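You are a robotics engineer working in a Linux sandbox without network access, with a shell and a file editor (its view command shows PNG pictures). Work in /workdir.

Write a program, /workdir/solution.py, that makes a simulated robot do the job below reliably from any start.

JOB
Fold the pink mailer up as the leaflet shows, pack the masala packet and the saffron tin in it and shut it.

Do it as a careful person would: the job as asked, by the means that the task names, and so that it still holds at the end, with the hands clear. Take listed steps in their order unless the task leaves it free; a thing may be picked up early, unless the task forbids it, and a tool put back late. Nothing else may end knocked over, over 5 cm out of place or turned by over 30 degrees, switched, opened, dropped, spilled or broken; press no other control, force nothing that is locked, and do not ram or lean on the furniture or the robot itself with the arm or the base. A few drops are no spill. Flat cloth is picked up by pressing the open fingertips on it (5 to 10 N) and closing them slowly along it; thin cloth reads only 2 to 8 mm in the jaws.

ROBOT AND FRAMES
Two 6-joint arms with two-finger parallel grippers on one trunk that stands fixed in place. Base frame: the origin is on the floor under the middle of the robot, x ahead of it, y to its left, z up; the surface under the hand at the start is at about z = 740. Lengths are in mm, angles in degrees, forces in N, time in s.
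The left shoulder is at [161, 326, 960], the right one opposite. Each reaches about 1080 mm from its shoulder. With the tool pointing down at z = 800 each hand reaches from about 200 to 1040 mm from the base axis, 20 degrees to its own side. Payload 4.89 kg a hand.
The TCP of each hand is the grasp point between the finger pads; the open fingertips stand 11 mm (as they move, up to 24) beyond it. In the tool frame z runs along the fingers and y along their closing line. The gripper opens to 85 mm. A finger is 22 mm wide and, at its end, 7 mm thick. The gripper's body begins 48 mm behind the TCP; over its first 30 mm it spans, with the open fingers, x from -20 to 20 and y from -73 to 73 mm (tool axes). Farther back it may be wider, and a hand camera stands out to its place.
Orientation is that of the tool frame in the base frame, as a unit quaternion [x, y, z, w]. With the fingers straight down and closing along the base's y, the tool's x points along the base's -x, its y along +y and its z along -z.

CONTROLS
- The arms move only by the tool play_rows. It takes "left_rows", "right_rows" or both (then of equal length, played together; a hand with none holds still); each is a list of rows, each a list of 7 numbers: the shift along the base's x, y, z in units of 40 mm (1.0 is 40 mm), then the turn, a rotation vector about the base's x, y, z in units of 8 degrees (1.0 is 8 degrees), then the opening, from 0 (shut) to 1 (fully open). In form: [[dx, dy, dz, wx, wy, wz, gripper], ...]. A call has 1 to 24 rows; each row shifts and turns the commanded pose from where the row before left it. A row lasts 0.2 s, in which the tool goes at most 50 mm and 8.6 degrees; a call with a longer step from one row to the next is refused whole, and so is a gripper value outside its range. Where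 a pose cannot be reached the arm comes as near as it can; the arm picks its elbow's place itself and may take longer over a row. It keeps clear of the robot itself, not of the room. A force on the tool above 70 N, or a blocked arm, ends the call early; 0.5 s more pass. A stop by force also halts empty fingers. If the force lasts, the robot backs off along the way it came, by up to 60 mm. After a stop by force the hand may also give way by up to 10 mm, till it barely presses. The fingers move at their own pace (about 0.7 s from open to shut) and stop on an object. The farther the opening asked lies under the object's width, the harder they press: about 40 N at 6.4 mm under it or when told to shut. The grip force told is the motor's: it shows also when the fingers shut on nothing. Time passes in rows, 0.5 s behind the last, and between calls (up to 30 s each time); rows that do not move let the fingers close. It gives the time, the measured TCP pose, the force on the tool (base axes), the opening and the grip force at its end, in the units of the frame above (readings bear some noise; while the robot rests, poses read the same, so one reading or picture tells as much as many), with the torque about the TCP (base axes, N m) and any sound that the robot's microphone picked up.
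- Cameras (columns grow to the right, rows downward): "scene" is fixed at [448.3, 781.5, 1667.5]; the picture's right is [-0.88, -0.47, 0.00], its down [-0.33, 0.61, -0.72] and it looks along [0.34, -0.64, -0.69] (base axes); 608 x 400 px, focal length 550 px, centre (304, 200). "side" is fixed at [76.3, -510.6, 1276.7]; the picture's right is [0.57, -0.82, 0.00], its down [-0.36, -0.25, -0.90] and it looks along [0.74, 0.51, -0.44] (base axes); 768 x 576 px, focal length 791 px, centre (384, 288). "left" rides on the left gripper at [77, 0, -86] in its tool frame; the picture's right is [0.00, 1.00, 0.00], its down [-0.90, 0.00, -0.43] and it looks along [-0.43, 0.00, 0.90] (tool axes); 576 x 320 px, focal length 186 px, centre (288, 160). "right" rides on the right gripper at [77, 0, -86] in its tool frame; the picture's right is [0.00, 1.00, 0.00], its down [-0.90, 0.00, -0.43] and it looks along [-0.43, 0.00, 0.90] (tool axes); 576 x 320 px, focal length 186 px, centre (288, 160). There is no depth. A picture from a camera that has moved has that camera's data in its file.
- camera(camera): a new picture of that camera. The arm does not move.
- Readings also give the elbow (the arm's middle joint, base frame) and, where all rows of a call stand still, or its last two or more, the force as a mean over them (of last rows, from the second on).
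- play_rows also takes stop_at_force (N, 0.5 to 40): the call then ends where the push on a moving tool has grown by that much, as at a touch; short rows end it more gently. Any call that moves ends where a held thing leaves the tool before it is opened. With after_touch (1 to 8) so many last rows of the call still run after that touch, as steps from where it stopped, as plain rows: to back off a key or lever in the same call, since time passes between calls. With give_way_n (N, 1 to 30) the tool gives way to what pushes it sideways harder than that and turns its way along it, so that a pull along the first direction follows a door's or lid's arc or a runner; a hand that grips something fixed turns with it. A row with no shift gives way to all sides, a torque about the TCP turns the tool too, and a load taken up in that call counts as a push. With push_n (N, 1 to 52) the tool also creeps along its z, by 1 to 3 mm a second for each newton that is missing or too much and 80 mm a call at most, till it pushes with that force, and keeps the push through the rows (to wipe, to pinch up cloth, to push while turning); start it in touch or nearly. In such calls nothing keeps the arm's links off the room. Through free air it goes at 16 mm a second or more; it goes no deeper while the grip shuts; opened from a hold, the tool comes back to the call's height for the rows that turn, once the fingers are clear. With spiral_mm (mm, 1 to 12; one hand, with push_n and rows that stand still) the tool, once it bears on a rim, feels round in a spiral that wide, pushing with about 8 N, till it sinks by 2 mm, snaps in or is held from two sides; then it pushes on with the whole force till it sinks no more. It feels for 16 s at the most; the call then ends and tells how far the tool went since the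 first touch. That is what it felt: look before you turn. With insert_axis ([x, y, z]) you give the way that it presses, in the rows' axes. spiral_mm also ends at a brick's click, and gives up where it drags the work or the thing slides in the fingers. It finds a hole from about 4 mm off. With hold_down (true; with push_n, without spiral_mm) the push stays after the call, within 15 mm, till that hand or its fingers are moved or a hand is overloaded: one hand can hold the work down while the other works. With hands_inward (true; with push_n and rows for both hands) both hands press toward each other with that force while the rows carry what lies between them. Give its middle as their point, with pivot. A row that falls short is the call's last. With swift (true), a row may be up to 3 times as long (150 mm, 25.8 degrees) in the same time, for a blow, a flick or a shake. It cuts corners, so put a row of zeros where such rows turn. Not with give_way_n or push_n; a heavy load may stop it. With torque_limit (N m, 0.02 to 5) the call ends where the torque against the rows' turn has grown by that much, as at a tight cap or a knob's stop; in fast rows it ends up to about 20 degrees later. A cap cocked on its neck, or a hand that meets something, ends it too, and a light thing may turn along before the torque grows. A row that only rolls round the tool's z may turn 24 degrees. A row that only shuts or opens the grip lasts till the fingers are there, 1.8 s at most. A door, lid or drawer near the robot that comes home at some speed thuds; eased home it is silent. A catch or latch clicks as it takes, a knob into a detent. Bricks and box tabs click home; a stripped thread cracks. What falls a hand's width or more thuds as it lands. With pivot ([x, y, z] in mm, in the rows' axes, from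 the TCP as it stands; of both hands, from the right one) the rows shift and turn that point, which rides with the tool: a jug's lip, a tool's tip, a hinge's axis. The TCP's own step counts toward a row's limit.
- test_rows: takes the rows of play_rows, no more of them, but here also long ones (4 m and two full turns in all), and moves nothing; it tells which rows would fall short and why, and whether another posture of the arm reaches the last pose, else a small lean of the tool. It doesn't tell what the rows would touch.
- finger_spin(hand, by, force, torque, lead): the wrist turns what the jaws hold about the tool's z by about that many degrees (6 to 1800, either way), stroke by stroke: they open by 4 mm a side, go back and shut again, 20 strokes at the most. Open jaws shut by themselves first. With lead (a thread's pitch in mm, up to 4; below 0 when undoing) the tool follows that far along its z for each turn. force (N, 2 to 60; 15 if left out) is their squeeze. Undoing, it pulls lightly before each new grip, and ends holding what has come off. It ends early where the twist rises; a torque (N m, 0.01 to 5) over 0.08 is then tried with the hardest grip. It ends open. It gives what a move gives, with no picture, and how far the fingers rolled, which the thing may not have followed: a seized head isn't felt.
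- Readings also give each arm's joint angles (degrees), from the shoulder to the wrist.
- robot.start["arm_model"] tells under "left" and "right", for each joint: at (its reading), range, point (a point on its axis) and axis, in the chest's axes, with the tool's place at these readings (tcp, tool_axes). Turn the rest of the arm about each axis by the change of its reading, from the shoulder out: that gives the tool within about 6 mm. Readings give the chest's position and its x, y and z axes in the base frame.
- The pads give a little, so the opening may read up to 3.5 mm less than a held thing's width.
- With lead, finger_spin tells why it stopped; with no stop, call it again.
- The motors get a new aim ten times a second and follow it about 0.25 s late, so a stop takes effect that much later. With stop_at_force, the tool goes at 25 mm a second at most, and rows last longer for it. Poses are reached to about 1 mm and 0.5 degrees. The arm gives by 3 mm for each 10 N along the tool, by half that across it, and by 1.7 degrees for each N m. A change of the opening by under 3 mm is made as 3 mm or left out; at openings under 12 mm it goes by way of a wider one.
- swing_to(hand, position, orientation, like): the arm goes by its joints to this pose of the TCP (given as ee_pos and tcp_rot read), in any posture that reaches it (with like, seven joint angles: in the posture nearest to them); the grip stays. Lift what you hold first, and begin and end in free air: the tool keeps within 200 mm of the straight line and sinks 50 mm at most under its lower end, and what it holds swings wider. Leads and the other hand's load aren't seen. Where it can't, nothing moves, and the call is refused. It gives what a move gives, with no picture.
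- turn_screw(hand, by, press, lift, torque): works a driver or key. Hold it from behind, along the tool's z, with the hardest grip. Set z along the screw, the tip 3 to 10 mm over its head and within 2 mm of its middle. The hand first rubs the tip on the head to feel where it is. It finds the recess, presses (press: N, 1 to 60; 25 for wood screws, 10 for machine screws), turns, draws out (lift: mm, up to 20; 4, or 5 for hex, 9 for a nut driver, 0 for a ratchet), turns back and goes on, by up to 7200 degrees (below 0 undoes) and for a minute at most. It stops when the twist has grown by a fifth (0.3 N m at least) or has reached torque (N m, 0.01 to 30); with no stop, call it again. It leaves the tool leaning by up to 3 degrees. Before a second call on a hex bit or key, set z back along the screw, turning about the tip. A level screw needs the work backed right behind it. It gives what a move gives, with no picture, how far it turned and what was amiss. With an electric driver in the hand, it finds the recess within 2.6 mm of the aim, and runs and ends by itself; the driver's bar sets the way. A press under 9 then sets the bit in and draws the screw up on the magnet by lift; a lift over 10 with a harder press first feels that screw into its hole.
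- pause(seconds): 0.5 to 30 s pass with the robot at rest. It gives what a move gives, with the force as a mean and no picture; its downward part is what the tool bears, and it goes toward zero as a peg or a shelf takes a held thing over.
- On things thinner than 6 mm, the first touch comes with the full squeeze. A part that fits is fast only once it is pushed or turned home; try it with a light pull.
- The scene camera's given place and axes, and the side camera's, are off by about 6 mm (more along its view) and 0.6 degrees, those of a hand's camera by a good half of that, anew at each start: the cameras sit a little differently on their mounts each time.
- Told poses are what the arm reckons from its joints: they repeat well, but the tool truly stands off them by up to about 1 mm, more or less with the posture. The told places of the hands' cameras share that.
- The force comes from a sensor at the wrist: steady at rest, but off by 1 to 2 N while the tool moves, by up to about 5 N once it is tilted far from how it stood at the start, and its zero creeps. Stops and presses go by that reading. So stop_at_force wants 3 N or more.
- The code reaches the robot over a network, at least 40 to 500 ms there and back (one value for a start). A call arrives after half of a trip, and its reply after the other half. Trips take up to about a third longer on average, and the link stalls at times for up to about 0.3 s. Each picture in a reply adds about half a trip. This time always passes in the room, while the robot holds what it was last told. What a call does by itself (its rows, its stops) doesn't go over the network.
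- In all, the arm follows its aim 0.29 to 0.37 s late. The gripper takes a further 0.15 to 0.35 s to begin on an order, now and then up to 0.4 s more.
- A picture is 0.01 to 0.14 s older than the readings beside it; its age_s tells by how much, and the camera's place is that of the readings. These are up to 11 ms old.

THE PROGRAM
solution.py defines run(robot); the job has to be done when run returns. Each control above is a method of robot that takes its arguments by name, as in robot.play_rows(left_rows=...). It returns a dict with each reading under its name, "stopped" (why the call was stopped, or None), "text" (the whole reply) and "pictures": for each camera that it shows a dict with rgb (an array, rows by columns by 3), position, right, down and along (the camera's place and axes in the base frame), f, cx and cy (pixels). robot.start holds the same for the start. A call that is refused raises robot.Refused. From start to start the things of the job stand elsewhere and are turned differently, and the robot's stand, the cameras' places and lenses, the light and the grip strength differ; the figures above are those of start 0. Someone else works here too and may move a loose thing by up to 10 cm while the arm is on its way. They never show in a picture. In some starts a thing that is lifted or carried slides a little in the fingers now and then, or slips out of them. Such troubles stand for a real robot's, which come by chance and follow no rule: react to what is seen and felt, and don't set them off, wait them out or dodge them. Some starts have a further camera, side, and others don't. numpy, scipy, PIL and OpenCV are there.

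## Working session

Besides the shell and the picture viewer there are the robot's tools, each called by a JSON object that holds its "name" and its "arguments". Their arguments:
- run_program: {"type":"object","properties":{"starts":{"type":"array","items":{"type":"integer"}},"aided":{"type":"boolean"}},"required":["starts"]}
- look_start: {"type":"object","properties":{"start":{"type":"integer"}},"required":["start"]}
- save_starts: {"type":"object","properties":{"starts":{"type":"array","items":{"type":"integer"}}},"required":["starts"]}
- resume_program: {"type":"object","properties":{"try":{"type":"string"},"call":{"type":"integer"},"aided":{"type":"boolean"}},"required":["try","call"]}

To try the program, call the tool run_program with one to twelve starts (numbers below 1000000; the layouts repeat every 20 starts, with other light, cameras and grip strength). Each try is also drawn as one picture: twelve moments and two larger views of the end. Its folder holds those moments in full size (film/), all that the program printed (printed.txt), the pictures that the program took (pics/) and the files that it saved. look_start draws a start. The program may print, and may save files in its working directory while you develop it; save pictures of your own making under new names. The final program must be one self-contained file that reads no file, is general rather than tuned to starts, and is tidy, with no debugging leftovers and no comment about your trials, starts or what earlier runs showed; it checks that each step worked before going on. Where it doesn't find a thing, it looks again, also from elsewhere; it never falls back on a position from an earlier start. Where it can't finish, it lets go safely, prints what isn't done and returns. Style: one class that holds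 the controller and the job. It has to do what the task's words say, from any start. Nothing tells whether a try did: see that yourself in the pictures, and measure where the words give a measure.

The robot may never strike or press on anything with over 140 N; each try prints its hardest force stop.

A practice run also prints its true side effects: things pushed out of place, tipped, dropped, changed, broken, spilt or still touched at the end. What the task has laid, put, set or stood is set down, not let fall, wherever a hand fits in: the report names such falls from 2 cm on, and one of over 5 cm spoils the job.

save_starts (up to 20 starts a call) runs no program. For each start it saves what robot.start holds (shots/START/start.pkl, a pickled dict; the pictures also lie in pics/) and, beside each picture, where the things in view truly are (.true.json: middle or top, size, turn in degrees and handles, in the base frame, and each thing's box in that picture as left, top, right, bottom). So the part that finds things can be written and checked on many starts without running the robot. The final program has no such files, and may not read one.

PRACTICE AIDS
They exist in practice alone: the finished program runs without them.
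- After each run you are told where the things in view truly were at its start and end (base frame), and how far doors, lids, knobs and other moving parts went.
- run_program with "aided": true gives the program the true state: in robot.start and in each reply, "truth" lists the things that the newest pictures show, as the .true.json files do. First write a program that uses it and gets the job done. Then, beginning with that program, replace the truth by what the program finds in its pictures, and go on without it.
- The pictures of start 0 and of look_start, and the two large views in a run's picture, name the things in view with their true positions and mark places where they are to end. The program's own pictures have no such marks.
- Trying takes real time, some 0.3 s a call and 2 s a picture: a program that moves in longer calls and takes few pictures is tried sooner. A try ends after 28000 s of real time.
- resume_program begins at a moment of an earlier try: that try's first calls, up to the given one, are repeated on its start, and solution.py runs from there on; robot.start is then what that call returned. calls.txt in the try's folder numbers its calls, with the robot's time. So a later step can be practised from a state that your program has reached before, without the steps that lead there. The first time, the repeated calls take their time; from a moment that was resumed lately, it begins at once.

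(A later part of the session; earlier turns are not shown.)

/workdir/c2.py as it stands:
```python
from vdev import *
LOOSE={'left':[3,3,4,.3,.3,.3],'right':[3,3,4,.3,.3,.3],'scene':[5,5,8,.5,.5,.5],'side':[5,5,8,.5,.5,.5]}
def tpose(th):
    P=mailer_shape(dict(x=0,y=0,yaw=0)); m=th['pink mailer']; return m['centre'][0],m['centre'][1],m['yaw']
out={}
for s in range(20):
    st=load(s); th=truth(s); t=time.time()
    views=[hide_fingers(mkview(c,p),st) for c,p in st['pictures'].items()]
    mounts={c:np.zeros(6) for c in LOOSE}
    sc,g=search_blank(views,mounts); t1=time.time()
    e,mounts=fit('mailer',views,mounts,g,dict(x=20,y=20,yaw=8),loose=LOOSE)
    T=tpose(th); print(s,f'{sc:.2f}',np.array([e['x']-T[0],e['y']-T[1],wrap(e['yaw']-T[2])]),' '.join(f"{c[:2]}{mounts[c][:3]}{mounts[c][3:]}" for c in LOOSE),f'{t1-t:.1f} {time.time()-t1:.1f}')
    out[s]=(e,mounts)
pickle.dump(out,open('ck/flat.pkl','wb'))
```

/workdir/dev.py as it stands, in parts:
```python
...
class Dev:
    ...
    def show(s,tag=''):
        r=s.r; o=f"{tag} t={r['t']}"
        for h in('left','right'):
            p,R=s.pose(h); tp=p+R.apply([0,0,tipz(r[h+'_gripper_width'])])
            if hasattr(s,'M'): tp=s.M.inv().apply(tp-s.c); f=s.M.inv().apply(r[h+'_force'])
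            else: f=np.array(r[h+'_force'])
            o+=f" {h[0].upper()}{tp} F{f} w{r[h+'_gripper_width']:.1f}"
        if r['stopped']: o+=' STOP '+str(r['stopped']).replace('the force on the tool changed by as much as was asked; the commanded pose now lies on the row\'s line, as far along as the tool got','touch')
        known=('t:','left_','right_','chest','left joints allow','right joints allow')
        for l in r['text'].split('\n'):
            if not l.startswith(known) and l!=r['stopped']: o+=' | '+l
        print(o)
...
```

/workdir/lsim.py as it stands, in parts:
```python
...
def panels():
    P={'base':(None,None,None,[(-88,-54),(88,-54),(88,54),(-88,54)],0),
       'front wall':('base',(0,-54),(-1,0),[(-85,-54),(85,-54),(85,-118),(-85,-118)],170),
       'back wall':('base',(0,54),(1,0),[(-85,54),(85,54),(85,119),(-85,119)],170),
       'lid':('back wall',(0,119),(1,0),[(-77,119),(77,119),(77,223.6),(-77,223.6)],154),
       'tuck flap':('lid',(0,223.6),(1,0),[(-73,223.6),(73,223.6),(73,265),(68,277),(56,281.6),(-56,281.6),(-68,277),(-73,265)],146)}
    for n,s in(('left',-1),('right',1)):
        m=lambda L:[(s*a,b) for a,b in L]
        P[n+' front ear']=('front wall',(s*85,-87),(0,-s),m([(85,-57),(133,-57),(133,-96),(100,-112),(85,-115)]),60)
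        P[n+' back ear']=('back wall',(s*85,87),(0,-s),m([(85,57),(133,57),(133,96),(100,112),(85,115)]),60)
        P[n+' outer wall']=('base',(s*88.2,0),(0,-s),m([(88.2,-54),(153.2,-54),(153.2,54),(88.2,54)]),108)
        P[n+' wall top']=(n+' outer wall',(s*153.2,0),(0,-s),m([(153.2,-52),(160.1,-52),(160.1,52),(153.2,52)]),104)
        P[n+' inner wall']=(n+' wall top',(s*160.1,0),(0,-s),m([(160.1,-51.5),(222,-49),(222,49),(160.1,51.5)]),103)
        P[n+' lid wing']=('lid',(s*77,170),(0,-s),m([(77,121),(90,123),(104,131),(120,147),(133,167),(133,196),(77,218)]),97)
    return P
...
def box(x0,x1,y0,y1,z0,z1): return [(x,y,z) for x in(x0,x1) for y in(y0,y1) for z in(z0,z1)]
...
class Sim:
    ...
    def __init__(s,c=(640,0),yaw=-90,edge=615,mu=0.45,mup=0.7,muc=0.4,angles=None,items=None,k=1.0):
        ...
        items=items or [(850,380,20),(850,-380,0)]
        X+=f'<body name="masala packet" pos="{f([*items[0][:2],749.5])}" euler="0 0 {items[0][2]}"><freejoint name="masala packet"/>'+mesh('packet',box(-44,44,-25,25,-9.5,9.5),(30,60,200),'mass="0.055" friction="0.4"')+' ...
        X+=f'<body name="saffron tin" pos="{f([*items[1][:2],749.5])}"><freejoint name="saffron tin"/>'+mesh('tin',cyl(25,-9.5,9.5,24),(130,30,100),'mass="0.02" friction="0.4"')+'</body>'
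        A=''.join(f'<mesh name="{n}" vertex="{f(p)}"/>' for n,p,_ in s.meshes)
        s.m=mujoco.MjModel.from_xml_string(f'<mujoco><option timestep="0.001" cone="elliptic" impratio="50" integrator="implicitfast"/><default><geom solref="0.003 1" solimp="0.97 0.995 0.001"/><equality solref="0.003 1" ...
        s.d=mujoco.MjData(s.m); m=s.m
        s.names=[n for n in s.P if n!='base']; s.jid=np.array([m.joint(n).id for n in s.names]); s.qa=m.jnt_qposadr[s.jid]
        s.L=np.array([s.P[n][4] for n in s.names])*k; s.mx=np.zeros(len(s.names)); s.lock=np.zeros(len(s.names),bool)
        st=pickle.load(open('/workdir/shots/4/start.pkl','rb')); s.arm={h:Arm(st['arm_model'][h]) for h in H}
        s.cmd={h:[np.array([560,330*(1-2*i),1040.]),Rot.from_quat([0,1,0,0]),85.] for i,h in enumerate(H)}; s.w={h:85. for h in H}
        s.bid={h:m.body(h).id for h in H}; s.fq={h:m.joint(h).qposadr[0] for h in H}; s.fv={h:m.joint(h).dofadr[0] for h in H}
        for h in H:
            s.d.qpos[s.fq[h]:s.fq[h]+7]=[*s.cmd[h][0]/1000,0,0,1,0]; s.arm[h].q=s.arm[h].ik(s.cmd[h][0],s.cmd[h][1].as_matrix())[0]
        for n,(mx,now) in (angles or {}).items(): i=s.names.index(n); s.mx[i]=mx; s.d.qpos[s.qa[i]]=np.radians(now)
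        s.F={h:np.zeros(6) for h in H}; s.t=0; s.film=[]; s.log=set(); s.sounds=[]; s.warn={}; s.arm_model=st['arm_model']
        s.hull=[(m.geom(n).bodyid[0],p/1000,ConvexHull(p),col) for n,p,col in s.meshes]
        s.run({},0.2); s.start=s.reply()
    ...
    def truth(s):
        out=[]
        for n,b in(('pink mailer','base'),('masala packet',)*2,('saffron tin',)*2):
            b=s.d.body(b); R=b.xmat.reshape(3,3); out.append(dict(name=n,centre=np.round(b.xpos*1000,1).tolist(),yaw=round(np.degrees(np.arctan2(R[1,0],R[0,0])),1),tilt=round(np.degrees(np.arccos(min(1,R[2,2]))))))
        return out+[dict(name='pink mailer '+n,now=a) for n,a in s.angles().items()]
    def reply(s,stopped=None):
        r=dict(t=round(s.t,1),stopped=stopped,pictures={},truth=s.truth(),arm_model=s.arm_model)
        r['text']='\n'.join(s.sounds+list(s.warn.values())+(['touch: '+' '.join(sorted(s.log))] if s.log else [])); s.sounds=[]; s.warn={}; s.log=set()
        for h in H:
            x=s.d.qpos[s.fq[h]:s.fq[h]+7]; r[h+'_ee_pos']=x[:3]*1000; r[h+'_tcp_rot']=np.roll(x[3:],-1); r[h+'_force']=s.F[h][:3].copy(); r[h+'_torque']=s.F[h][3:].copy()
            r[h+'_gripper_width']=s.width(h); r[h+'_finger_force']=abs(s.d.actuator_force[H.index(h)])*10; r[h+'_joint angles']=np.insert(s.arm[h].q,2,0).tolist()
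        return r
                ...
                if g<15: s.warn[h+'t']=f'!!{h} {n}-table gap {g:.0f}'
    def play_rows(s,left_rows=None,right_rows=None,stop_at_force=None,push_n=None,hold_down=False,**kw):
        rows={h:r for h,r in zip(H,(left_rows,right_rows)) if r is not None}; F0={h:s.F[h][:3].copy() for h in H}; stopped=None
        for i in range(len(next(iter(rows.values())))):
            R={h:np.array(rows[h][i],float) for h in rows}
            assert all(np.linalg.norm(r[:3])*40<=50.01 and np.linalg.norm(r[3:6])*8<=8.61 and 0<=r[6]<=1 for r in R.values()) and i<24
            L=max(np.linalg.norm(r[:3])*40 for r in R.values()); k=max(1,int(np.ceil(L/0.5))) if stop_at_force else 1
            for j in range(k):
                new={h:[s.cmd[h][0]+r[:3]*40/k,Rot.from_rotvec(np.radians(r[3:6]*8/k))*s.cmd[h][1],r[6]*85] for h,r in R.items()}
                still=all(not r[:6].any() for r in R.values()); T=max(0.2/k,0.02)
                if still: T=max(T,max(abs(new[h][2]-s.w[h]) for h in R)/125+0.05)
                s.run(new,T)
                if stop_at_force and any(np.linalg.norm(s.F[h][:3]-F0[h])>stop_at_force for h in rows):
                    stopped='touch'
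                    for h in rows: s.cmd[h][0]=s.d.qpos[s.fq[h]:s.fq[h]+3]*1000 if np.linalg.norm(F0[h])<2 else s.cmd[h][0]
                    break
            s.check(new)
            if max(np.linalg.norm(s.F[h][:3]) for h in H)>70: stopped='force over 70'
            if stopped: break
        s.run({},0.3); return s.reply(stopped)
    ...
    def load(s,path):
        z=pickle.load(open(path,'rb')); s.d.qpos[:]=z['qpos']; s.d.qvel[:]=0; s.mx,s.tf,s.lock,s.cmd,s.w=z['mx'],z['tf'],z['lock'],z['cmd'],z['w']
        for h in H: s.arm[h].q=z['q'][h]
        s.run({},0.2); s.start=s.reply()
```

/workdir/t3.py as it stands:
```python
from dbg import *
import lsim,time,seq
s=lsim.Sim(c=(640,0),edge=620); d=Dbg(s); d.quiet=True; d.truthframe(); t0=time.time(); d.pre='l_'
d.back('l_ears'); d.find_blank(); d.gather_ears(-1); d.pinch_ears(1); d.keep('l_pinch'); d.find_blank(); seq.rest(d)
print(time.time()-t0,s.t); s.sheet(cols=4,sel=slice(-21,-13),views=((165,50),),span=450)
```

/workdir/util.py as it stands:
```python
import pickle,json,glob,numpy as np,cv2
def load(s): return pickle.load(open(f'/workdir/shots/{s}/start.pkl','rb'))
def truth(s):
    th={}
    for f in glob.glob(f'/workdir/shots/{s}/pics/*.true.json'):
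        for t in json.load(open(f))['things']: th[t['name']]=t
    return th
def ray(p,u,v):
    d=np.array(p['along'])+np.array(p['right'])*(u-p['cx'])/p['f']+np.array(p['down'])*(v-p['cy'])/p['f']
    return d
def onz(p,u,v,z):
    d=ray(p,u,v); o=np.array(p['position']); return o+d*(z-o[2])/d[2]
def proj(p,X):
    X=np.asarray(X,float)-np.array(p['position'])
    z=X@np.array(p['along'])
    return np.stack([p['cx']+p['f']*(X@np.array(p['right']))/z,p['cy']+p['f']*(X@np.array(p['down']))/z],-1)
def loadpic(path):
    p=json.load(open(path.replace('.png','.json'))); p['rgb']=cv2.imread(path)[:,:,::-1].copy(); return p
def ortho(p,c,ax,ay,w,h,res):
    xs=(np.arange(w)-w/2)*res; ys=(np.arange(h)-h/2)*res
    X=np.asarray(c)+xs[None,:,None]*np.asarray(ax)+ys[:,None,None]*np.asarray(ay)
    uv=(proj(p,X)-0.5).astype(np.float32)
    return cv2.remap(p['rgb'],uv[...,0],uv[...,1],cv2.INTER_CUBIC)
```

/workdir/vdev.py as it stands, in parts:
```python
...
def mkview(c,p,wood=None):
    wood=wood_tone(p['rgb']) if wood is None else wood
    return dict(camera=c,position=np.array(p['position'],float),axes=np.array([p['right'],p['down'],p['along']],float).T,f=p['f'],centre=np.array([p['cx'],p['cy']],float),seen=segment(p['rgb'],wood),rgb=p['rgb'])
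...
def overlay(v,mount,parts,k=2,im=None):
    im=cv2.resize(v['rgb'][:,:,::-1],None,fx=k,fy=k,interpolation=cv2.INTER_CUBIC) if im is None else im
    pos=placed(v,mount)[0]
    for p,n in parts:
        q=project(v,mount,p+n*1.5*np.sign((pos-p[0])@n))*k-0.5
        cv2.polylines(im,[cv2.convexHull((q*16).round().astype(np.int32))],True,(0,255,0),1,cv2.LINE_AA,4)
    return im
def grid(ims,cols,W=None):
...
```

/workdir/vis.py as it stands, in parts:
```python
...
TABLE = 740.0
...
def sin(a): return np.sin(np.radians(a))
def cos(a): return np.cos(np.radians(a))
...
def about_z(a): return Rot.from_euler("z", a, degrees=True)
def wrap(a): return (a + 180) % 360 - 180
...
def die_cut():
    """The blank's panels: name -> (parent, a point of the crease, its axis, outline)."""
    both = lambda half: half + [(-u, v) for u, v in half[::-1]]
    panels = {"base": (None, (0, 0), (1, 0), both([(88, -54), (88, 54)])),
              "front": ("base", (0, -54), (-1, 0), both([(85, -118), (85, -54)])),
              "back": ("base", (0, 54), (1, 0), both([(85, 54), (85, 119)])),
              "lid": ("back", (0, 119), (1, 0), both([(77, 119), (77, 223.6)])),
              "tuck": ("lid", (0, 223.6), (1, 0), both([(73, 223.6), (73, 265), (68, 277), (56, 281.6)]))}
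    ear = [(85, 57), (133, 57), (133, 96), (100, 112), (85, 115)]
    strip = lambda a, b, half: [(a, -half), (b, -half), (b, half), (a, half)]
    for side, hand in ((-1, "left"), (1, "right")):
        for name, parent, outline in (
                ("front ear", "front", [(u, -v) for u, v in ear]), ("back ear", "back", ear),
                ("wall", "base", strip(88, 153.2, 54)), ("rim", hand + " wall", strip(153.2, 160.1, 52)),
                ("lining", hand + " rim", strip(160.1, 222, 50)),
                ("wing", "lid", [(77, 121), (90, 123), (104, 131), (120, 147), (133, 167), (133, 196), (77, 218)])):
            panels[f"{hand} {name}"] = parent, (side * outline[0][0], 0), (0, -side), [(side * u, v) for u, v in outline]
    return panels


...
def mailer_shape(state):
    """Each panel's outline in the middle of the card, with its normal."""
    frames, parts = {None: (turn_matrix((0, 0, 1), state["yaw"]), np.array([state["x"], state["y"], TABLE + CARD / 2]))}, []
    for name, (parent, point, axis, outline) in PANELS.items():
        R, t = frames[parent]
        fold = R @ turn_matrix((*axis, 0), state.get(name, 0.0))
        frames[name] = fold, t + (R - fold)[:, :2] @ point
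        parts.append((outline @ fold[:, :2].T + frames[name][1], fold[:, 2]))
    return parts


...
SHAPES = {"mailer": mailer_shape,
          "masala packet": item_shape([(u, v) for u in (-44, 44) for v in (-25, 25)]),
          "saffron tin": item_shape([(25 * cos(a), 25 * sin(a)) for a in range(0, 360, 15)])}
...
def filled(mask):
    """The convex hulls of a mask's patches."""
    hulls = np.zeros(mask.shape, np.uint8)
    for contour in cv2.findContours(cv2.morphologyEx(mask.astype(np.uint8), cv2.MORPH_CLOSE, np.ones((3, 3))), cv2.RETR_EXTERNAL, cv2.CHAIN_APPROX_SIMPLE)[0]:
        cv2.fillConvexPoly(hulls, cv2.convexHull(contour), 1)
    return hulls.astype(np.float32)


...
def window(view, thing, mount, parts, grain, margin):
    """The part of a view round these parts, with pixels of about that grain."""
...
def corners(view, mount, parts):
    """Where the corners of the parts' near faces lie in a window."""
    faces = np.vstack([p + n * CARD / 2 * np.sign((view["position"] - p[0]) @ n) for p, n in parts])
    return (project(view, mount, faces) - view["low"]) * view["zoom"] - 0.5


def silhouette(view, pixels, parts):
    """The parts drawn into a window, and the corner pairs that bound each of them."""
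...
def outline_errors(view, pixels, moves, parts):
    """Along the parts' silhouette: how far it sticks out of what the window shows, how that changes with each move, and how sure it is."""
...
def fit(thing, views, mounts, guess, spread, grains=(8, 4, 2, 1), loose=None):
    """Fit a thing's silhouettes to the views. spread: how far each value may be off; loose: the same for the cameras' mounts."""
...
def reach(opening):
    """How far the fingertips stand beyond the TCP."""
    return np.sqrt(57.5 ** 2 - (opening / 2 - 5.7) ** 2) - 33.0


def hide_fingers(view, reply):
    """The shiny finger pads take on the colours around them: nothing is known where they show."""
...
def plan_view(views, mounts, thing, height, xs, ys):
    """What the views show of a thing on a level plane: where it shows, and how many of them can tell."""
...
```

View /workdir/v/s.png

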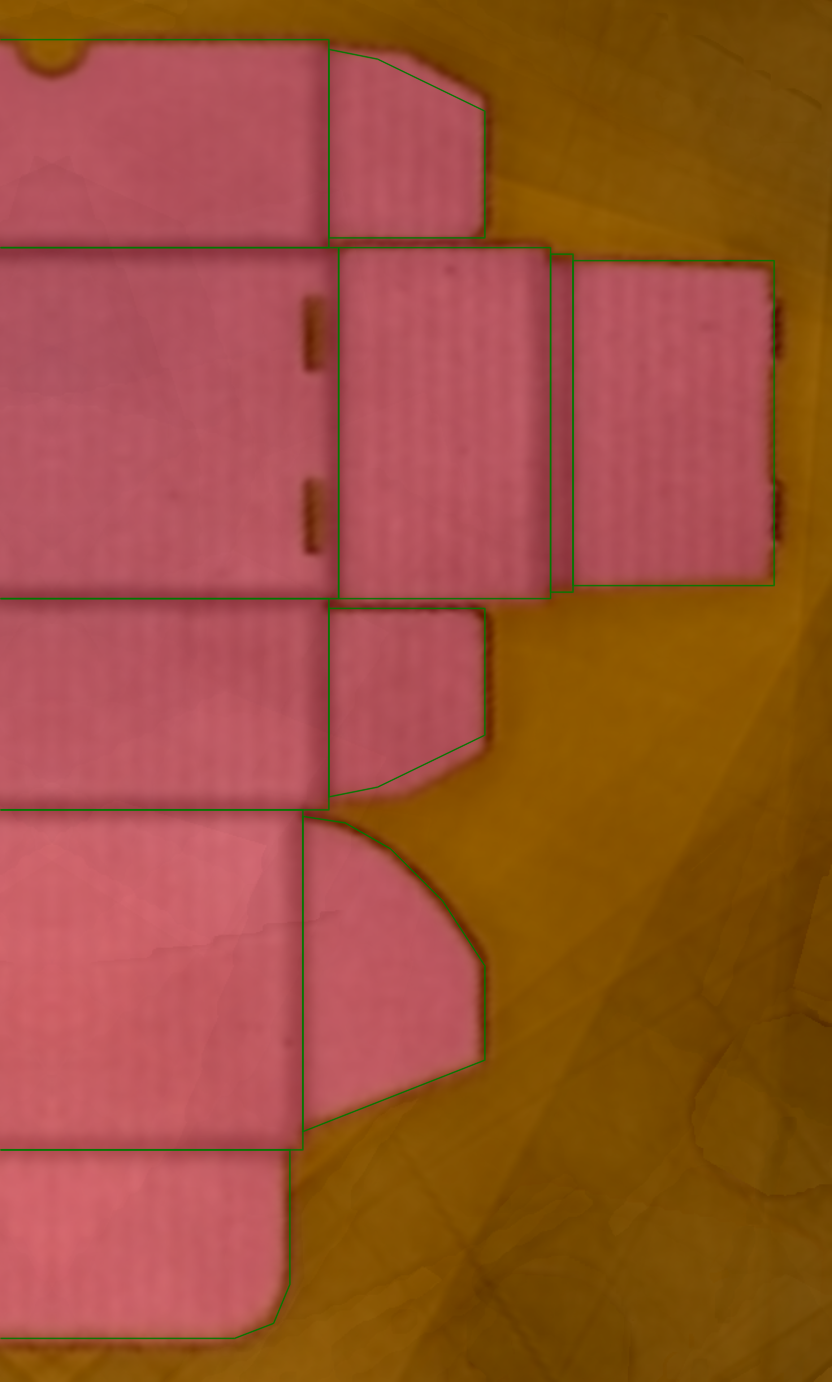

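```bash
cd /workdir && python3 - <<'E'
s=open('vis.py').read()
s=s.replace("[(73, 223.6), (73, 265), (68, 277), (56, 281.6)]","[(73, 223.6), (73, 263), (67, 276), (53, 283)]")
s=s.replace("ear = [(85, 57), (133, 57), (133, 96), (100, 112), (85, 115)]","ear = [(85, 56.5), (134, 56.5), (134, 100.5), (108, 115.5), (85, 116.5)]")
s=s.replace("strip(88, 153.2, 54)","strip(88, 153.2, 55.5)").replace("strip(153.2, 160.1, 52)","strip(153.2, 160.1, 51)").replace("strip(160.1, 222, 50)","[(160.1, -51), (222, -48.5), (222, 48.5), (160.1, 51)]")
s=s.replace("(133, 196), (77, 218)","(133, 197), (77, 218)")
open('vis.py','w').write(s)
E
cat > c4.py <<'E'
from vdev import *
out=pickle.load(open('ck/flat.pkl','rb'))
R={}
for s in range(20):
    st=load(s); e,m=out[s]
    for c,p in st['pictures'].items():
        v=hide_fingers(mkview(c,p),st); P=mailer_shape(e); w=window(v,'mailer',m[c],P,1,20); px=corners(w,m[c],P)
        er,J,su=outline_errors(w,px,np.array([px*0+(1,0),px*0+(0,1)]),P); k=(su>0.5)&(abs(er)<1.5)
        R.setdefault(c,[]).append([er[k].mean(),er[k].std(),k.sum(),*[er[k&(J[i]*g>0.7)].mean() for i in (0,1) for g in (1,-1)],*m[c]])
np.set_printoptions(precision=2)
for c in R: print(c,np.nanmean(R[c],0),np.nanstd(R[c],0)[-6:])
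E
python3 c2.py | cut -c1-28 | paste - - ; python3 c4.py
```

```text
0 0.90 [-2.7  0.9  0.4] le[-	1 0.89 [ 1.3  1.7 -0.3] le[-
2 0.86 [-4.5  2.1  0.1] le[-	3 0.90 [-2.3 -0.8 -0.6] le[-
4 0.90 [-0.6  1.  -0.2] le[-	5 0.89 [-3.7  1.4 -0.1] le[-
6 0.87 [-0.3  4.4 -0.4] le[-	7 0.90 [-3.6 -1.3  0.2] le[-
8 0.88 [-1.2  1.1 -0.1] le[-	9 0.82 [ 1.   3.  -0.2] le[-
10 0.90 [ 3.1  1.5 -0.2] le[	11 0.84 [-7.  -0.4 -0.2] le[
12 0.86 [ 0.1  0.  -0.1] le[	13 0.89 [-0.8  2.7  0.3] le[
14 0.91 [ 0.8  2.4 -0.2] le[	15 0.89 [ 0.2  4.2 -0.1] le[
16 0.88 [-1.1  1.7 -0.2] le[	17 0.93 [-4.   1.6  0. ] le[
18 0.83 [-2.5  0.9  0.3] le[	19 0.82 [ 0.7  3.2 -0.1] le[
scene [ -0.06   0.34 301.    -0.06   0.    -0.09  -0.08   1.21  -0.28   3.91  -0.06   0.07   0.02] [3.05 3.21 5.56 0.39 0.32 0.35]
right [ -0.05   0.37 288.05  -0.06  -0.08  -0.06  -0.03   2.62  -0.64   0.58   0.07  -0.    -0.02] [1.75 1.39 4.16 0.15 0.19 0.12]
left [ -0.05   0.36 285.7   -0.05  -0.03  -0.04  -0.05  -1.21   0.58   1.55  -0.04   0.01   0.02] [1.79 1.48 3.43 0.22 0.17 0.17]
side [ -0.09   0.38 398.9    0.14   0.2   -0.1   -0.09   1.43  -1.87   7.21  -0.13  -0.01   0.06] [1.5  2.75 5.16 0.27 0.2  0.19]/workdir/c4.py:9: RuntimeWarning: Mean of empty slice.
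  R.setdefault(c,[]).append([er[k].mean(),er[k].std(),k.sum(),*[er[k&(J[i]*g>0.7)].mean() for i in (0,1) for g in (1,-1)],*m[c]])
numpy/_core/_methods.py:144: RuntimeWarning: invalid value encountered in divide
  ret = ret.dtype.type(ret / rcount)
```

```bash
cd /workdir
cat > c5.py <<'E'
from vdev import *
import kin
p=loadpic('runs/019_start4/pics/239_left.png'); own=(cv2.GaussianBlur(p['rgb'].max(2),(0,0),1)>60).astype(np.float32); own[:185]=1; own[185:225,265:311]=0; own[185:,:130]=1; own[185:,450:]=1
def tool(p,az,lean,s):
    h=np.array([cos(az),-s*sin(az),0]); z=sin(lean)*h-cos(lean)*np.array([0,0,1]); x=-cos(lean)*h-sin(lean)*np.array([0,0,1]); A=np.column_stack([x,np.cross(z,x),z])
    return np.array(p)-24*z,A
def synth(c,t,A,st):
    v=dict(camera=c,position=t+A@(77,0,-86),axes=A@np.array([[0,1,0],[-.903,0,-.43],[-.43,0,.903]]).T,f=186.,centre=np.array([288,160.]),low=np.zeros(2),zoom=np.ones(2),shown=np.zeros((320,576),np.float32))
    P=mailer_shape(st); d=silhouette(v,corners(v,np.zeros(6),P),P)[0]; v['seen']={'mailer':(d*own,own)}; return v
def post(views,st,spread):
    names=list(spread); H=np.diag(np.array(list(spread.values()))**-2.); P=mailer_shape(st)
    for v in views:
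        w=window(v,'mailer',np.zeros(6),P,1,20); px=corners(w,np.zeros(6),P)
        mv=(np.array([corners(w,np.zeros(6),mailer_shape({**st,n:st.get(n,0)+.01})) for n in names])-px)/.01
        e,J,su=outline_errors(w,px,mv,P); H+=(J*.2*su)@J.T
    return np.sqrt(np.diag(np.linalg.inv(H)))
def both(**k): return {f'{h} {n.replace("_"," ")}':a for n,a in k.items() for h in('left','right')}
S={'ears':dict(x=640,y=0,yaw=-90,front=58,back=60,**both(front_ear=88,back_ear=88)),'flaps':dict(x=640,y=0,yaw=-90,front=58,back=60,**both(front_ear=88,back_ear=88,wall=48)),
 'box':dict(x=690,y=0,yaw=-90,front=88,back=88,tuck=53,**both(front_ear=90,back_ear=90,wall=90,rim=88,lining=92)),'shut':dict(x=690,y=0,yaw=-90,front=88,back=88,tuck=90,lid=90,**both(front_ear=90,back_ear=90,wall=90,rim=88,lining=92,wing=90))}
N={'ears':['front','back','lid','left front ear','left back ear'],'flaps':['front','back','lid','left front ear','left back ear','left wall'],'box':['front','back','lid','tuck','left wall','left wing'],'shut':['front','back','lid','tuck','left wing']}
ims=[]
for (dx,y,z,az,lean) in [(-60,140,210,25,35),(-10,170,220,45,25),(0,190,270,60,15),(40,200,240,70,25),(20,160,280,45,15),(40,240,200,70,35)]:
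    o=[]
    for k,st in S.items():
        vs=[synth(c,*tool((620+dx,s*y,740+z),az,lean,s),st) for c,s in(('left',1),('right',-1))]
        o.append(str(post(vs,st,dict(x=10,y=10,yaw=5,**{n:15 for n in N[k]}))))
        if k!='ears' : ims.append(overlay(vs[0],np.zeros(6),mailer_shape(st),1,cv2.cvtColor((vs[0]['seen']['mailer'][0]*120+own*100).astype(np.uint8),cv2.COLOR_GRAY2BGR)))
    print((dx,y,z,az,lean),' '.join(o))
grid(ims,6,280)
E
python3 c5.py
```

```text
(-60, 140, 210, 25, 35) [ 0.2  0.2  0.1  0.2  0.9  1.7 11.2  1.7] [0.2 0.2 0.1 0.3 1.  1.7 6.6 2.8 0.2] [0.3 0.3 0.2 1.  1.2 2.2 3.2 0.7 1.9] [ 0.3  0.3  0.3  1.   0.7 14.  15.  15. ]
(-10, 170, 220, 45, 25) [0.2 0.2 0.1 0.3 0.8 1.4 6.2 2.5] [0.3 0.2 0.1 0.3 0.9 1.5 6.3 4.1 0.1] [ 0.3  0.3  0.2  0.9  1.   1.8 15.   0.9  1.5] [ 0.3  0.3  0.2  0.9  0.7 14.4 15.  15. ]
(0, 190, 270, 60, 15) [0.2 0.2 0.1 0.5 1.2 2.  5.3 3.5] [0.3 0.3 0.1 0.5 1.3 2.1 6.3 5.1 0.2] [ 0.3  0.3  0.2  1.   1.4  2.4 15.   1.   1.4] [ 0.3  0.4  0.2  1.   0.6 14.2 15.  15. ]
(40, 200, 240, 70, 25) [0.2 0.2 0.1 0.5 0.8 1.3 4.9 4.5] [0.3 0.2 0.1 0.6 0.8 1.3 6.4 6.8 0.1] [ 0.3  0.4  0.2  0.9  1.   1.7 15.   1.3  1.1] [ 0.3  0.4  0.2  0.9  0.5 14.  15.  15. ]
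(20, 160, 280, 45, 15) [0.2 0.2 0.1 0.4 0.8 1.4 4.5 3.1] [0.2 0.2 0.1 0.4 0.8 1.4 4.5 3.9 0.2] [ 0.3  0.3  0.2  0.9  0.9  1.5 15.   0.8  1.3] [ 0.3  0.3  0.2  0.9  0.5 13.5 15.  15. ]
(40, 240, 200, 70, 35) [0.2 0.2 0.1 0.5 0.6 1.  5.  5.3] [0.4 0.3 0.2 0.7 0.7 1.1 8.3 7.7 0.4] [ 0.3  0.5  0.2  0.9  0.9  1.7 15.   1.5  1.3] [ 0.3  0.5  0.2  0.9  0.5  0.9 15.  15. ]
```

View /workdir/v/s.png

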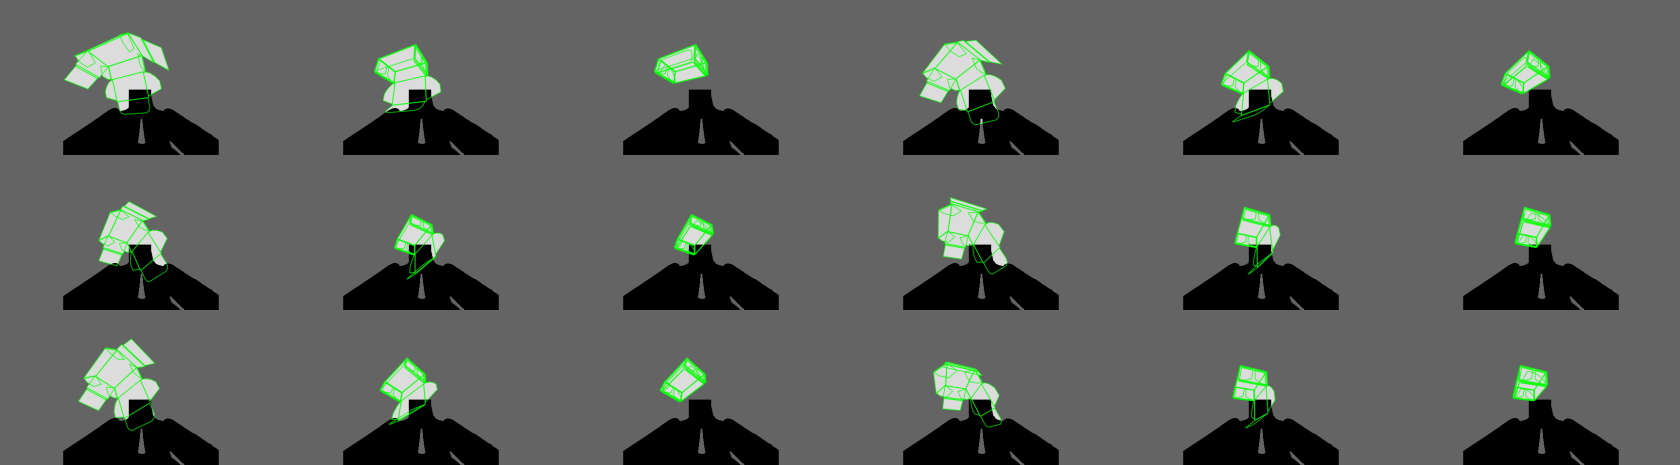

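```bash
cd /workdir && df -h . | tail -1 && cat >> vis.py <<'E'


def table_edge(views, mounts):
    """The x at which the table top begins."""
    xs = np.arange(400, 900, 1.0)
    shown, known = plan_view(views, mounts, "table", TABLE, xs, np.arange(-400, 400, 4.0)).sum(2)
    return xs[np.cumsum(2 * shown - known).argmin()] + 0.5


def search_item(name, views, mounts):
    xs, ys = np.arange(400, 1300, 4.0), np.arange(-800, 800, 4.0)
    shown, known = plan_view(views, mounts, name, TABLE + 12, xs, ys)
    score = cv2.blur(shown / (known + 0.3), (9, 9))
    i, j = np.unravel_index(score.argmax(), score.shape)
    return score[i, j], {"x": xs[i], "y": ys[j], "z": TABLE, "yaw": 0.0}


def agreement(thing, views, mounts, state, grain=3):
    parts, both, either = SHAPES[thing](state), 0.0, 1.0
    for view in views:
        if w := window(view, thing, mounts[view["camera"]], parts, grain, 30):
            drawn = silhouette(w, corners(w, mounts[w["camera"]], parts), parts)[0] * w["known"]
            both, either = both + np.minimum(drawn, w["shown"]).sum(), either + np.maximum(drawn, w["shown"]).sum()
    return both / either
E
cat > c6.py <<'E'
from vdev import *
out=pickle.load(open('ck/flat.pkl','rb'))
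for s in range(20):
    st=load(s); th=truth(s); e,m=out[s]
    V={c:hide_fingers(mkview(c,p),st) for c,p in st['pictures'].items()}; views=list(V.values())
    o=f"{s} edge {[float(table_edge([V[c]],m)) for c in V]} camx {V['right']['position'][0]:.0f} {V['left']['position'][0]:.0f} agr {agreement('mailer',views,m,e):.2f}"
    mid=np.array([e['x'],e['y']])+about_z(e['yaw']).apply((0,70,0))[:2]; o+=f" mid {mid[0]-table_edge([V['left'],V['right']],m):.0f} {mid[1]:.0f}"
    for n in ('masala packet','saffron tin'):
        sc,g=search_item(n,views,m); sp=dict(x=10,y=10,yaw=30) if 'pack' in n else dict(x=10,y=10)
        g=max(({**g,'yaw':a} for a in range(0,180,15)),key=lambda q:agreement(n,views,m,q))
        f,_=fit(n,views,m,g,sp,(4,2,1)); t=th[n]
        o+=f" | {sc:.2f} {agreement(n,views,m,f,2):.2f} {np.array([f['x']-t['centre'][0]-(e['x']-th['pink mailer']['centre'][0]),f['y']-t['centre'][1]-(e['y']-th['pink mailer']['centre'][1]),wrap(2*(f['yaw']-t['yaw']))/2*('pack' in n)])}"
    print(o)
E
python3 c6.py
```

```text
/dev/vda        252G  1.8G   80G   3% /
0 edge [614.5, 613.5, 591.5, 594.5] camx 538 337 agr 0.98 mid 135 -13 | 0.93 0.84 [-1.  -2.5  1.6] | 0.92 0.78 [-2.7  0.2 -0. ]
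1 edge [573.5, 565.5, 569.5, 553.5] camx 445 518 agr 0.97 mid 218 -10 | 0.93 0.88 [-0.7 -3.6 -0. ] | 0.93 0.82 [1.2 1.2 0. ]
2 edge [570.5, 561.5, 561.5, 548.5] camx 469 466 agr 0.96 mid 234 -113 | 0.93 0.93 [ 2.5 -2.4  0.2] | 0.92 0.76 [ 1.5  1.1 -0. ]
3 edge [620.5, 613.5, 617.5, 620.5] camx 489 583 agr 0.98 mid 177 76 | 0.93 0.85 [ 1.  -3.   0.8] | 0.93 0.80 [1.1 2.2 0. ]
4 edge [623.5, 621.5, 620.5, 607.5] camx 621 626 agr 0.97 mid 180 -10 | 0.93 0.93 [ 0.6 -3.   0.1] | 0.93 0.77 [1.4 1.1 0. ]
5 edge [801.5, 563.5, 566.5, 561.5] camx 469 550 agr 0.95 mid 233 59 | 0.93 0.91 [ 1.4 -1.8 -1.1] | 0.84 0.77 [ 2.8 -3.5 -0. ]
6 edge [725.5, 567.5, 564.5, 547.5] camx 502 420 agr 0.96 mid 236 22 | 0.93 0.92 [ 0.2 -3.  -0.7] | 0.91 0.70 [-1.5  2.8  0. ]
7 edge [618.5, 615.5, 612.5, 607.5] camx 582 487 agr 0.97 mid 182 64 | 0.93 0.89 [ 0.6 -5.3 -0.6] | 0.92 0.72 [-1.7 -0.2  0. ]
8 edge [573.5, 566.5, 570.5, 566.5] camx 500 587 agr 0.96 mid 227 71 | 0.91 0.93 [ 1.6 -5.  -0. ] | 0.79 0.68 [ 1.2  3.2 -0. ]
9 edge [573.5, 572.5, 566.5, 554.5] camx 574 443 agr 0.97 mid 226 -39 | 0.93 0.92 [-0.7 -2.1  0.8] | 0.93 0.78 [3.3 2.2 0. ]
10 edge [622.5, 621.5, 619.5, 613.5] camx 577 522 agr 0.98 mid 191 -107 | 0.93 0.86 [-0.4 -4.2  0.8] | 0.91 0.75 [ 2.5  2.5 -0. ]
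11 edge [661.5, 649.5, 599.5, 662.5] camx 458 351 agr 0.97 mid 129 -69 | 0.90 0.87 [ 2.  -4.7 -1. ] | 0.92 0.69 [ 2.8  2.8 -0. ]
12 edge [566.5, 572.5, 572.5, 566.5] camx 634 614 agr 0.97 mid 231 -29 | 0.91 0.92 [ 1.  -3.7 -0.4] | 0.77 0.66 [ 1.7  0.9 -0. ]
13 edge [572.5, 564.5, 565.5, 559.5] camx 459 462 agr 0.95 mid 242 -91 | 0.91 0.91 [ 1.6 -4.   0.4] | 0.93 0.74 [ 1.4  3.1 -0. ]
14 edge [623.5, 614.5, 614.5, 624.5] camx 467 464 agr 0.98 mid 150 -92 | 0.93 0.86 [-0.7 -4.9  0.3] | 0.92 0.69 [ 0.5 -0.1 -0. ]
15 edge [619.5, 609.5, 617.5, 586.5] camx 456 546 agr 0.95 mid 212 37 | 0.93 0.91 [ 0.3 -2.5 -0. ] | 0.90 0.75 [1.2 0.1 0. ]
16 edge [622.5, 615.5, 618.5, 616.5] camx 506 569 agr 0.97 mid 183 56 | 0.93 0.85 [ 0.6 -3.9  0.6] | 0.88 0.81 [ 0.1  1.  -0. ]
17 edge [621.5, 613.5, 611.5, 614.5] camx 556 516 agr 0.97 mid 193 -50 | 0.93 0.88 [ 0.2 -2.1 -0.3] | 0.91 0.69 [-2.2  4.2  0. ]
18 edge [753.5, 564.5, 566.5, 566.5] camx 495 547 agr 0.97 mid 203 31 | 0.93 0.93 [-0.7 -2.2  0.5] | 0.90 0.73 [ 1.9 -3.8 -0. ]
19 edge [618.5, 615.5, 615.5, 594.5] camx 471 481 agr 0.97 mid 191 38 | 0.93 0.88 [ 0.4 -4.7 -0.7] | 0.92 0.73 [-3.1  4.5  0. ]
```

```bash
cd /workdir && cp job.py job_old.py && cp dbg.py dbg_old.py && python3 -c "
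from util import *
m=load(4)['arm_model']['left']; print(m['point'][:2],m['range'])" && cat > job.py <<'E'
"""Fold the pink mailer, pack the masala packet and the saffron tin in it, and shut it.

Mailer points are (u, v, z): u along the box to the robot's right, v toward the lid, z above the table.
The blank is laid with its front wall and the front of its side flaps over the table's edge, where a finger gets under them.
"""
import re

import cv2
import numpy as np
from numpy.linalg import norm
from scipy.spatial.transform import Rotation as Rot

HAND = {-1: "left", 1: "right"}
HANDS = tuple(HAND.values())
PACKET, TIN = "masala packet", "saffron tin"
TABLE = 740.0
CARD = 3.0
DOWN, FRONT = (0, 0, -1), (0, -1, 0)
MIDDLE = np.array([0.0, 70.0, 0.0])
INSET = 20.0
WRIST_REACH = 885.0
MOUNT_ERROR = {"left": (3, 3, 4, 0.3, 0.3, 0.3), "right": (3, 3, 4, 0.3, 0.3, 0.3),
               "scene": (5, 5, 8, 0.5, 0.5, 0.5), "side": (5, 5, 8, 0.5, 0.5, 0.5)}
DRAG_SPOTS = {"base": [(15, -25), (15, 25)], "front": [(50, -86)], "back": [(50, 86), (45, 145), (45, 195), (40, 252), (102, 178)],
              "wall": [(120, -25), (120, 25), (191, -22), (191, 22)]}


class Stuck(Exception):
    """A move ended early, or the fingers did not feel what they should."""


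class Unfinished(Exception):
    """A step did not work in any of its tries."""


def sin(a):
    return np.sin(np.radians(a))


def cos(a):
    return np.cos(np.radians(a))


def unit(v):
    return np.asarray(v, float) / norm(v)


def about_z(a):
    return Rot.from_euler("z", a, degrees=True)


def turn_matrix(axis, angle):
    return cv2.Rodrigues(np.multiply(axis, np.radians(angle), dtype=float))[0]


def wrap(a, period=360):
    return (a + period / 2) % period - period / 2


def ramp(x, low, high):
    return np.clip((x - low) / (high - low), 0, 1)


def reach(opening):
    """How far the fingertips stand beyond the TCP."""
    return np.sqrt(57.5 ** 2 - (opening / 2 - 5.7) ** 2) - 33.0


def tool_pose(point, along=DOWN, camera=(-1, 0, 0), opening=0.0, toward=None, finger=None):
    """(TCP, rotation, opening) with the fingertips at a point: their middle, or one finger's, or the corner that lies toward a direction."""
    z = unit(along)
    x = unit(camera - z * np.dot(camera, z))
    axes = np.column_stack([x, np.cross(z, x), z])
    tip, half = np.array([0.0, 0.0, reach(opening)]), 7.5
    if finger is not None:
        tip[1], half = np.sign(axes[:, 1] @ finger) * (opening / 2 + 3.75), 3.75
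    if toward is not None:
        tip[:2] += np.clip(8 * unit(toward) @ axes[:, :2], -1, 1) * (11, half)
    return point - axes @ tip, Rot.from_matrix(axes), opening


def over(pose, height):
    return pose[0] + (0, 0, height), pose[1], pose[2]


def pressing(pose, force):
    """The pose to aim at, so that the yielding arm presses down at this one."""
    z = pose[1].apply((0, 0, 1))
    return pose[0] + force * (np.array([0, 0, -0.42]) - 0.15 * z * z[2]), pose[1], pose[2]


# ---- shapes

def die_cut():
    """The blank's panels: name -> (parent, a point of the crease, its axis, outline)."""
    def mirrored(half):
        return half + [(-u, v) for u, v in half[::-1]]

    def strip(near, far, near_half, far_half):
        return [(near, -near_half), (far, -far_half), (far, far_half), (near, near_half)]

    panels = {"base": (None, (0, 0), (1, 0), mirrored([(88, -54), (88, 54)])),
              "front": ("base", (0, -54), (-1, 0), mirrored([(85, -118), (85, -54)])),
              "back": ("base", (0, 54), (1, 0), mirrored([(85, 54), (85, 119)])),
              "lid": ("back", (0, 119), (1, 0), mirrored([(77, 119), (77, 223.6)])),
              "tuck": ("lid", (0, 223.6), (1, 0), mirrored([(73, 223.6), (73, 263), (67, 276), (53, 283)]))}
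    ear = [(85, 56.5), (134, 56.5), (134, 100.5), (108, 115.5), (85, 116.5)]
    wing = [(77, 121), (90, 123), (104, 131), (120, 147), (133, 167), (133, 197), (77, 218)]
    for side, hand in HAND.items():
        for name, parent, outline in (("front ear", "front", [(u, -v) for u, v in ear]), ("back ear", "back", ear),
                                      ("wall", "base", strip(88, 153.2, 55.5, 55.5)),
                                      ("rim", hand + " wall", strip(153.2, 160.1, 51, 51)),
                                      ("lining", hand + " rim", strip(160.1, 222, 51, 48.5)), ("wing", "lid", wing)):
            panels[f"{hand} {name}"] = parent, (side * outline[0][0], 0), (0, -side), [(side * u, v) for u, v in outline]
    return panels


PANELS = die_cut()
FLAT = dict.fromkeys(list(PANELS)[1:], 0.0)


def mailer_shape(state):
    """Each panel's outline in the middle of the card, with its normal."""
    frames, parts = {None: (turn_matrix((0, 0, 1), state["yaw"]), np.array([state["x"], state["y"], TABLE + CARD / 2]))}, []
    for name, (parent, point, axis, outline) in PANELS.items():
        R, t = frames[parent]
        fold = R @ turn_matrix((*axis, 0), state.get(name, 0.0))
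        frames[name] = fold, t + (R - fold)[:, :2] @ point
        parts.append((outline @ fold[:, :2].T + frames[name][1], fold[:, 2]))
    return parts


def item_shape(outline):
    prism = np.array([(u, v, z) for u, v in outline for z in (0, 19.0)])
    return lambda s: [(prism @ turn_matrix((0, 0, 1), s["yaw"]).T + (s["x"], s["y"], s["z"]), np.zeros(3))]


SHAPES = {"mailer": mailer_shape, PACKET: item_shape([(u, v) for u in (-44, 44) for v in (-25, 25)]),
          TIN: item_shape([(25 * cos(a), 25 * sin(a)) for a in range(0, 360, 15)])}


# ---- vision

def filled(mask):
    """The convex hulls of a mask's patches."""
    hulls = np.zeros(mask.shape, np.uint8)
    closed = cv2.morphologyEx(mask.astype(np.uint8), cv2.MORPH_CLOSE, np.ones((3, 3)))
    for contour in cv2.findContours(closed, cv2.RETR_EXTERNAL, cv2.CHAIN_APPROX_SIMPLE)[0]:
        cv2.fillConvexPoly(hulls, cv2.convexHull(contour), 1)
    return hulls.astype(np.float32)


def segment(rgb):
    """For each thing: where it shows, and where the picture can tell. Colours are judged against the table's wood."""
    log = np.log(cv2.GaussianBlur(rgb.astype(np.float32), (0, 0), 0.6) + 6)
    tone = np.dstack([log[..., 0] - log[..., 1], log[..., 2] - log[..., 1], log[..., 0]])
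    wooden = ((tone > (0.03, -0.7, 4.2)) & (tone < (0.45, -0.27, 9))).all(2)
    wood = np.median(tone[wooden], axis=0) if wooden.mean() > 0.02 else (0.17, -0.38, 5.1)
    red, blue, light = np.moveaxis(tone - wood, 2, 0).astype(np.float32)
    rosy, grey = (0.867 * red + 0.5 * blue) / 0.3, (0.867 * blue - 0.5 * red) / 0.38
    lit = ramp(light, -1.2, -0.9)
    tin = filled((blue > 0.55) & (rosy > 1.3) & (blue - red > 0.35))
    packet = filled(((rosy > 0.9) & (grey < -0.6)) | (blue < -0.3))
    rest = 1 - cv2.dilate(np.maximum(tin, packet), np.ones((3, 3)))
    pink = ramp(rosy, 0.2, 0.9) * ramp(grey, -0.4, -0.1) * ramp(light, -1.4, -1.1) * rest
    backdrop = ramp(rosy, 0.9, 0.2) * ramp(grey, 0.85, 0.7) * lit * rest
    plain = ramp(rosy, 0.5, 0.3) * rest
    return {"mailer": (pink, pink + backdrop), PACKET: (packet, np.maximum(packet, lit)), TIN: (tin, np.maximum(tin, lit)),
            "table": (ramp(grey, 0.45, 0.1) * lit * plain, plain)}


def make_view(camera, reply):
    """A picture ready for fitting. The finger pads take on the colours round them, so nothing is known where they show."""
    picture = reply["pictures"][camera]
    view = {"camera": camera, "position": np.array(picture["position"], float), "f": picture["f"],
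            "axes": np.array([picture[k] for k in ("right", "down", "along")], float).T, "centre": np.array([picture["cx"], picture["cy"]])}
    clear = np.ones(picture["rgb"].shape[:2], np.float32)
    for hand in HANDS:
        opening = reply[hand + "_gripper_width"]
        for side in (-1, 1):
            pad = [(x, side * (opening / 2 + y), reach(opening) + z) for x in (-14, 14) for y in (-3, 12) for z in (-50, 3)]
            pad = Rot.from_quat(reply[hand + "_tcp_rot"]).apply(pad) + reply[hand + "_ee_pos"]
            if ((pad - view["position"]) @ view["axes"][:, 2]).min() > 15:
                cv2.fillConvexPoly(clear, cv2.convexHull(project(view, np.zeros(6), pad).astype(np.int32)), 0)
    view["seen"] = {thing: (shown * clear, known * clear) for thing, (shown, known) in segment(picture["rgb"]).items()}
    return view


def project(view, mount, points):
    """Pixels of base points, for a camera that is shifted and turned on its mount by so much."""
    p = ((points - view["position"]) @ view["axes"] - mount[:3]) @ cv2.Rodrigues(np.radians(mount[3:]))[0]
    return view["centre"] + view["f"] * p[..., :2] / np.maximum(p[..., 2:], 15)


def plan_view(thing, views, mounts, height, xs, ys):
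    """On a level plane: how many views show a thing there, and how many can tell."""
    plane = np.dstack([*np.meshgrid(xs, ys, indexing="ij"), np.full((len(xs), len(ys)), height)])
    total = np.zeros((2, len(xs), len(ys)), np.float32)
    for view in views:
        pixels = (project(view, mounts[view["camera"]], plane) - 0.5).astype(np.float32)
        total += [cv2.remap(m, pixels, None, cv2.INTER_LINEAR) for m in view["seen"][thing]]
    return total


def windows(thing, views, mounts, state, grain, margin):
    """The parts of the views round a thing, with pixels of about that grain."""
    points, found = np.vstack([p for p, _ in SHAPES[thing](state)]), []
    for view in views:
        per_mm = view["f"] / norm(points.mean(0) - view["position"])
        pixels, size = project(view, mounts[view["camera"]], points), view["seen"][thing][0].shape[::-1]
        low = np.clip(pixels.min(0) - margin * per_mm, 0, size).astype(int)
        high = np.clip(pixels.max(0) + margin * per_mm, 0, size).astype(int)
        cells = ((high - low) / max(1.0, grain * per_mm)).astype(int)
        if cells.min() > 3:
            shown, known = (cv2.resize(m[low[1]:high[1], low[0]:high[0]], tuple(cells), interpolation=cv2.INTER_AREA)
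                            for m in view["seen"][thing])
            found.append({**view, "low": low, "zoom": cells / (high - low), "shown": shown, "known": known})
    return found


def corners(window, mount, parts):
    """Where the corners of the parts' near faces lie in a window."""
    faces = np.vstack([p + n * CARD / 2 * np.sign((window["position"] - p[0]) @ n) for p, n in parts])
    return (project(window, mount, faces) - window["low"]) * window["zoom"] - 0.5


def silhouette(window, pixels, parts):
    """The parts drawn into a window, and the pairs of corners that bound each of them."""
    rows, columns = window["shown"].shape
    canvas, sides, first = np.zeros((4 * rows, 4 * columns), np.uint8), [], 0
    for points, _ in parts:
        hull = first + cv2.convexHull(pixels[first:first + len(points)].astype(np.float32), returnPoints=False).ravel()
        cv2.fillConvexPoly(canvas, (pixels[hull] * 64 + 24).round().astype(np.int32), 255, shift=4)
        sides += zip(hull, np.roll(hull, -1))
        first += len(points)
    return cv2.resize(canvas, (columns, rows), interpolation=cv2.INTER_AREA) / np.float32(255), np.array(sides)


def agreement(thing, cut, mounts, state):
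    """Overlap of a thing's silhouettes with what the windows show, from 0 to 1."""
    parts, both, either = SHAPES[thing](state), 0.0, 10.0
    for window in cut:
        drawn = silhouette(window, corners(window, mounts[window["camera"]], parts), parts)[0] * window["known"]
        both, either = both + np.minimum(drawn, window["shown"]).sum(), either + np.maximum(drawn, window["shown"]).sum()
    return both / either


def outline_errors(window, pixels, moves, parts):
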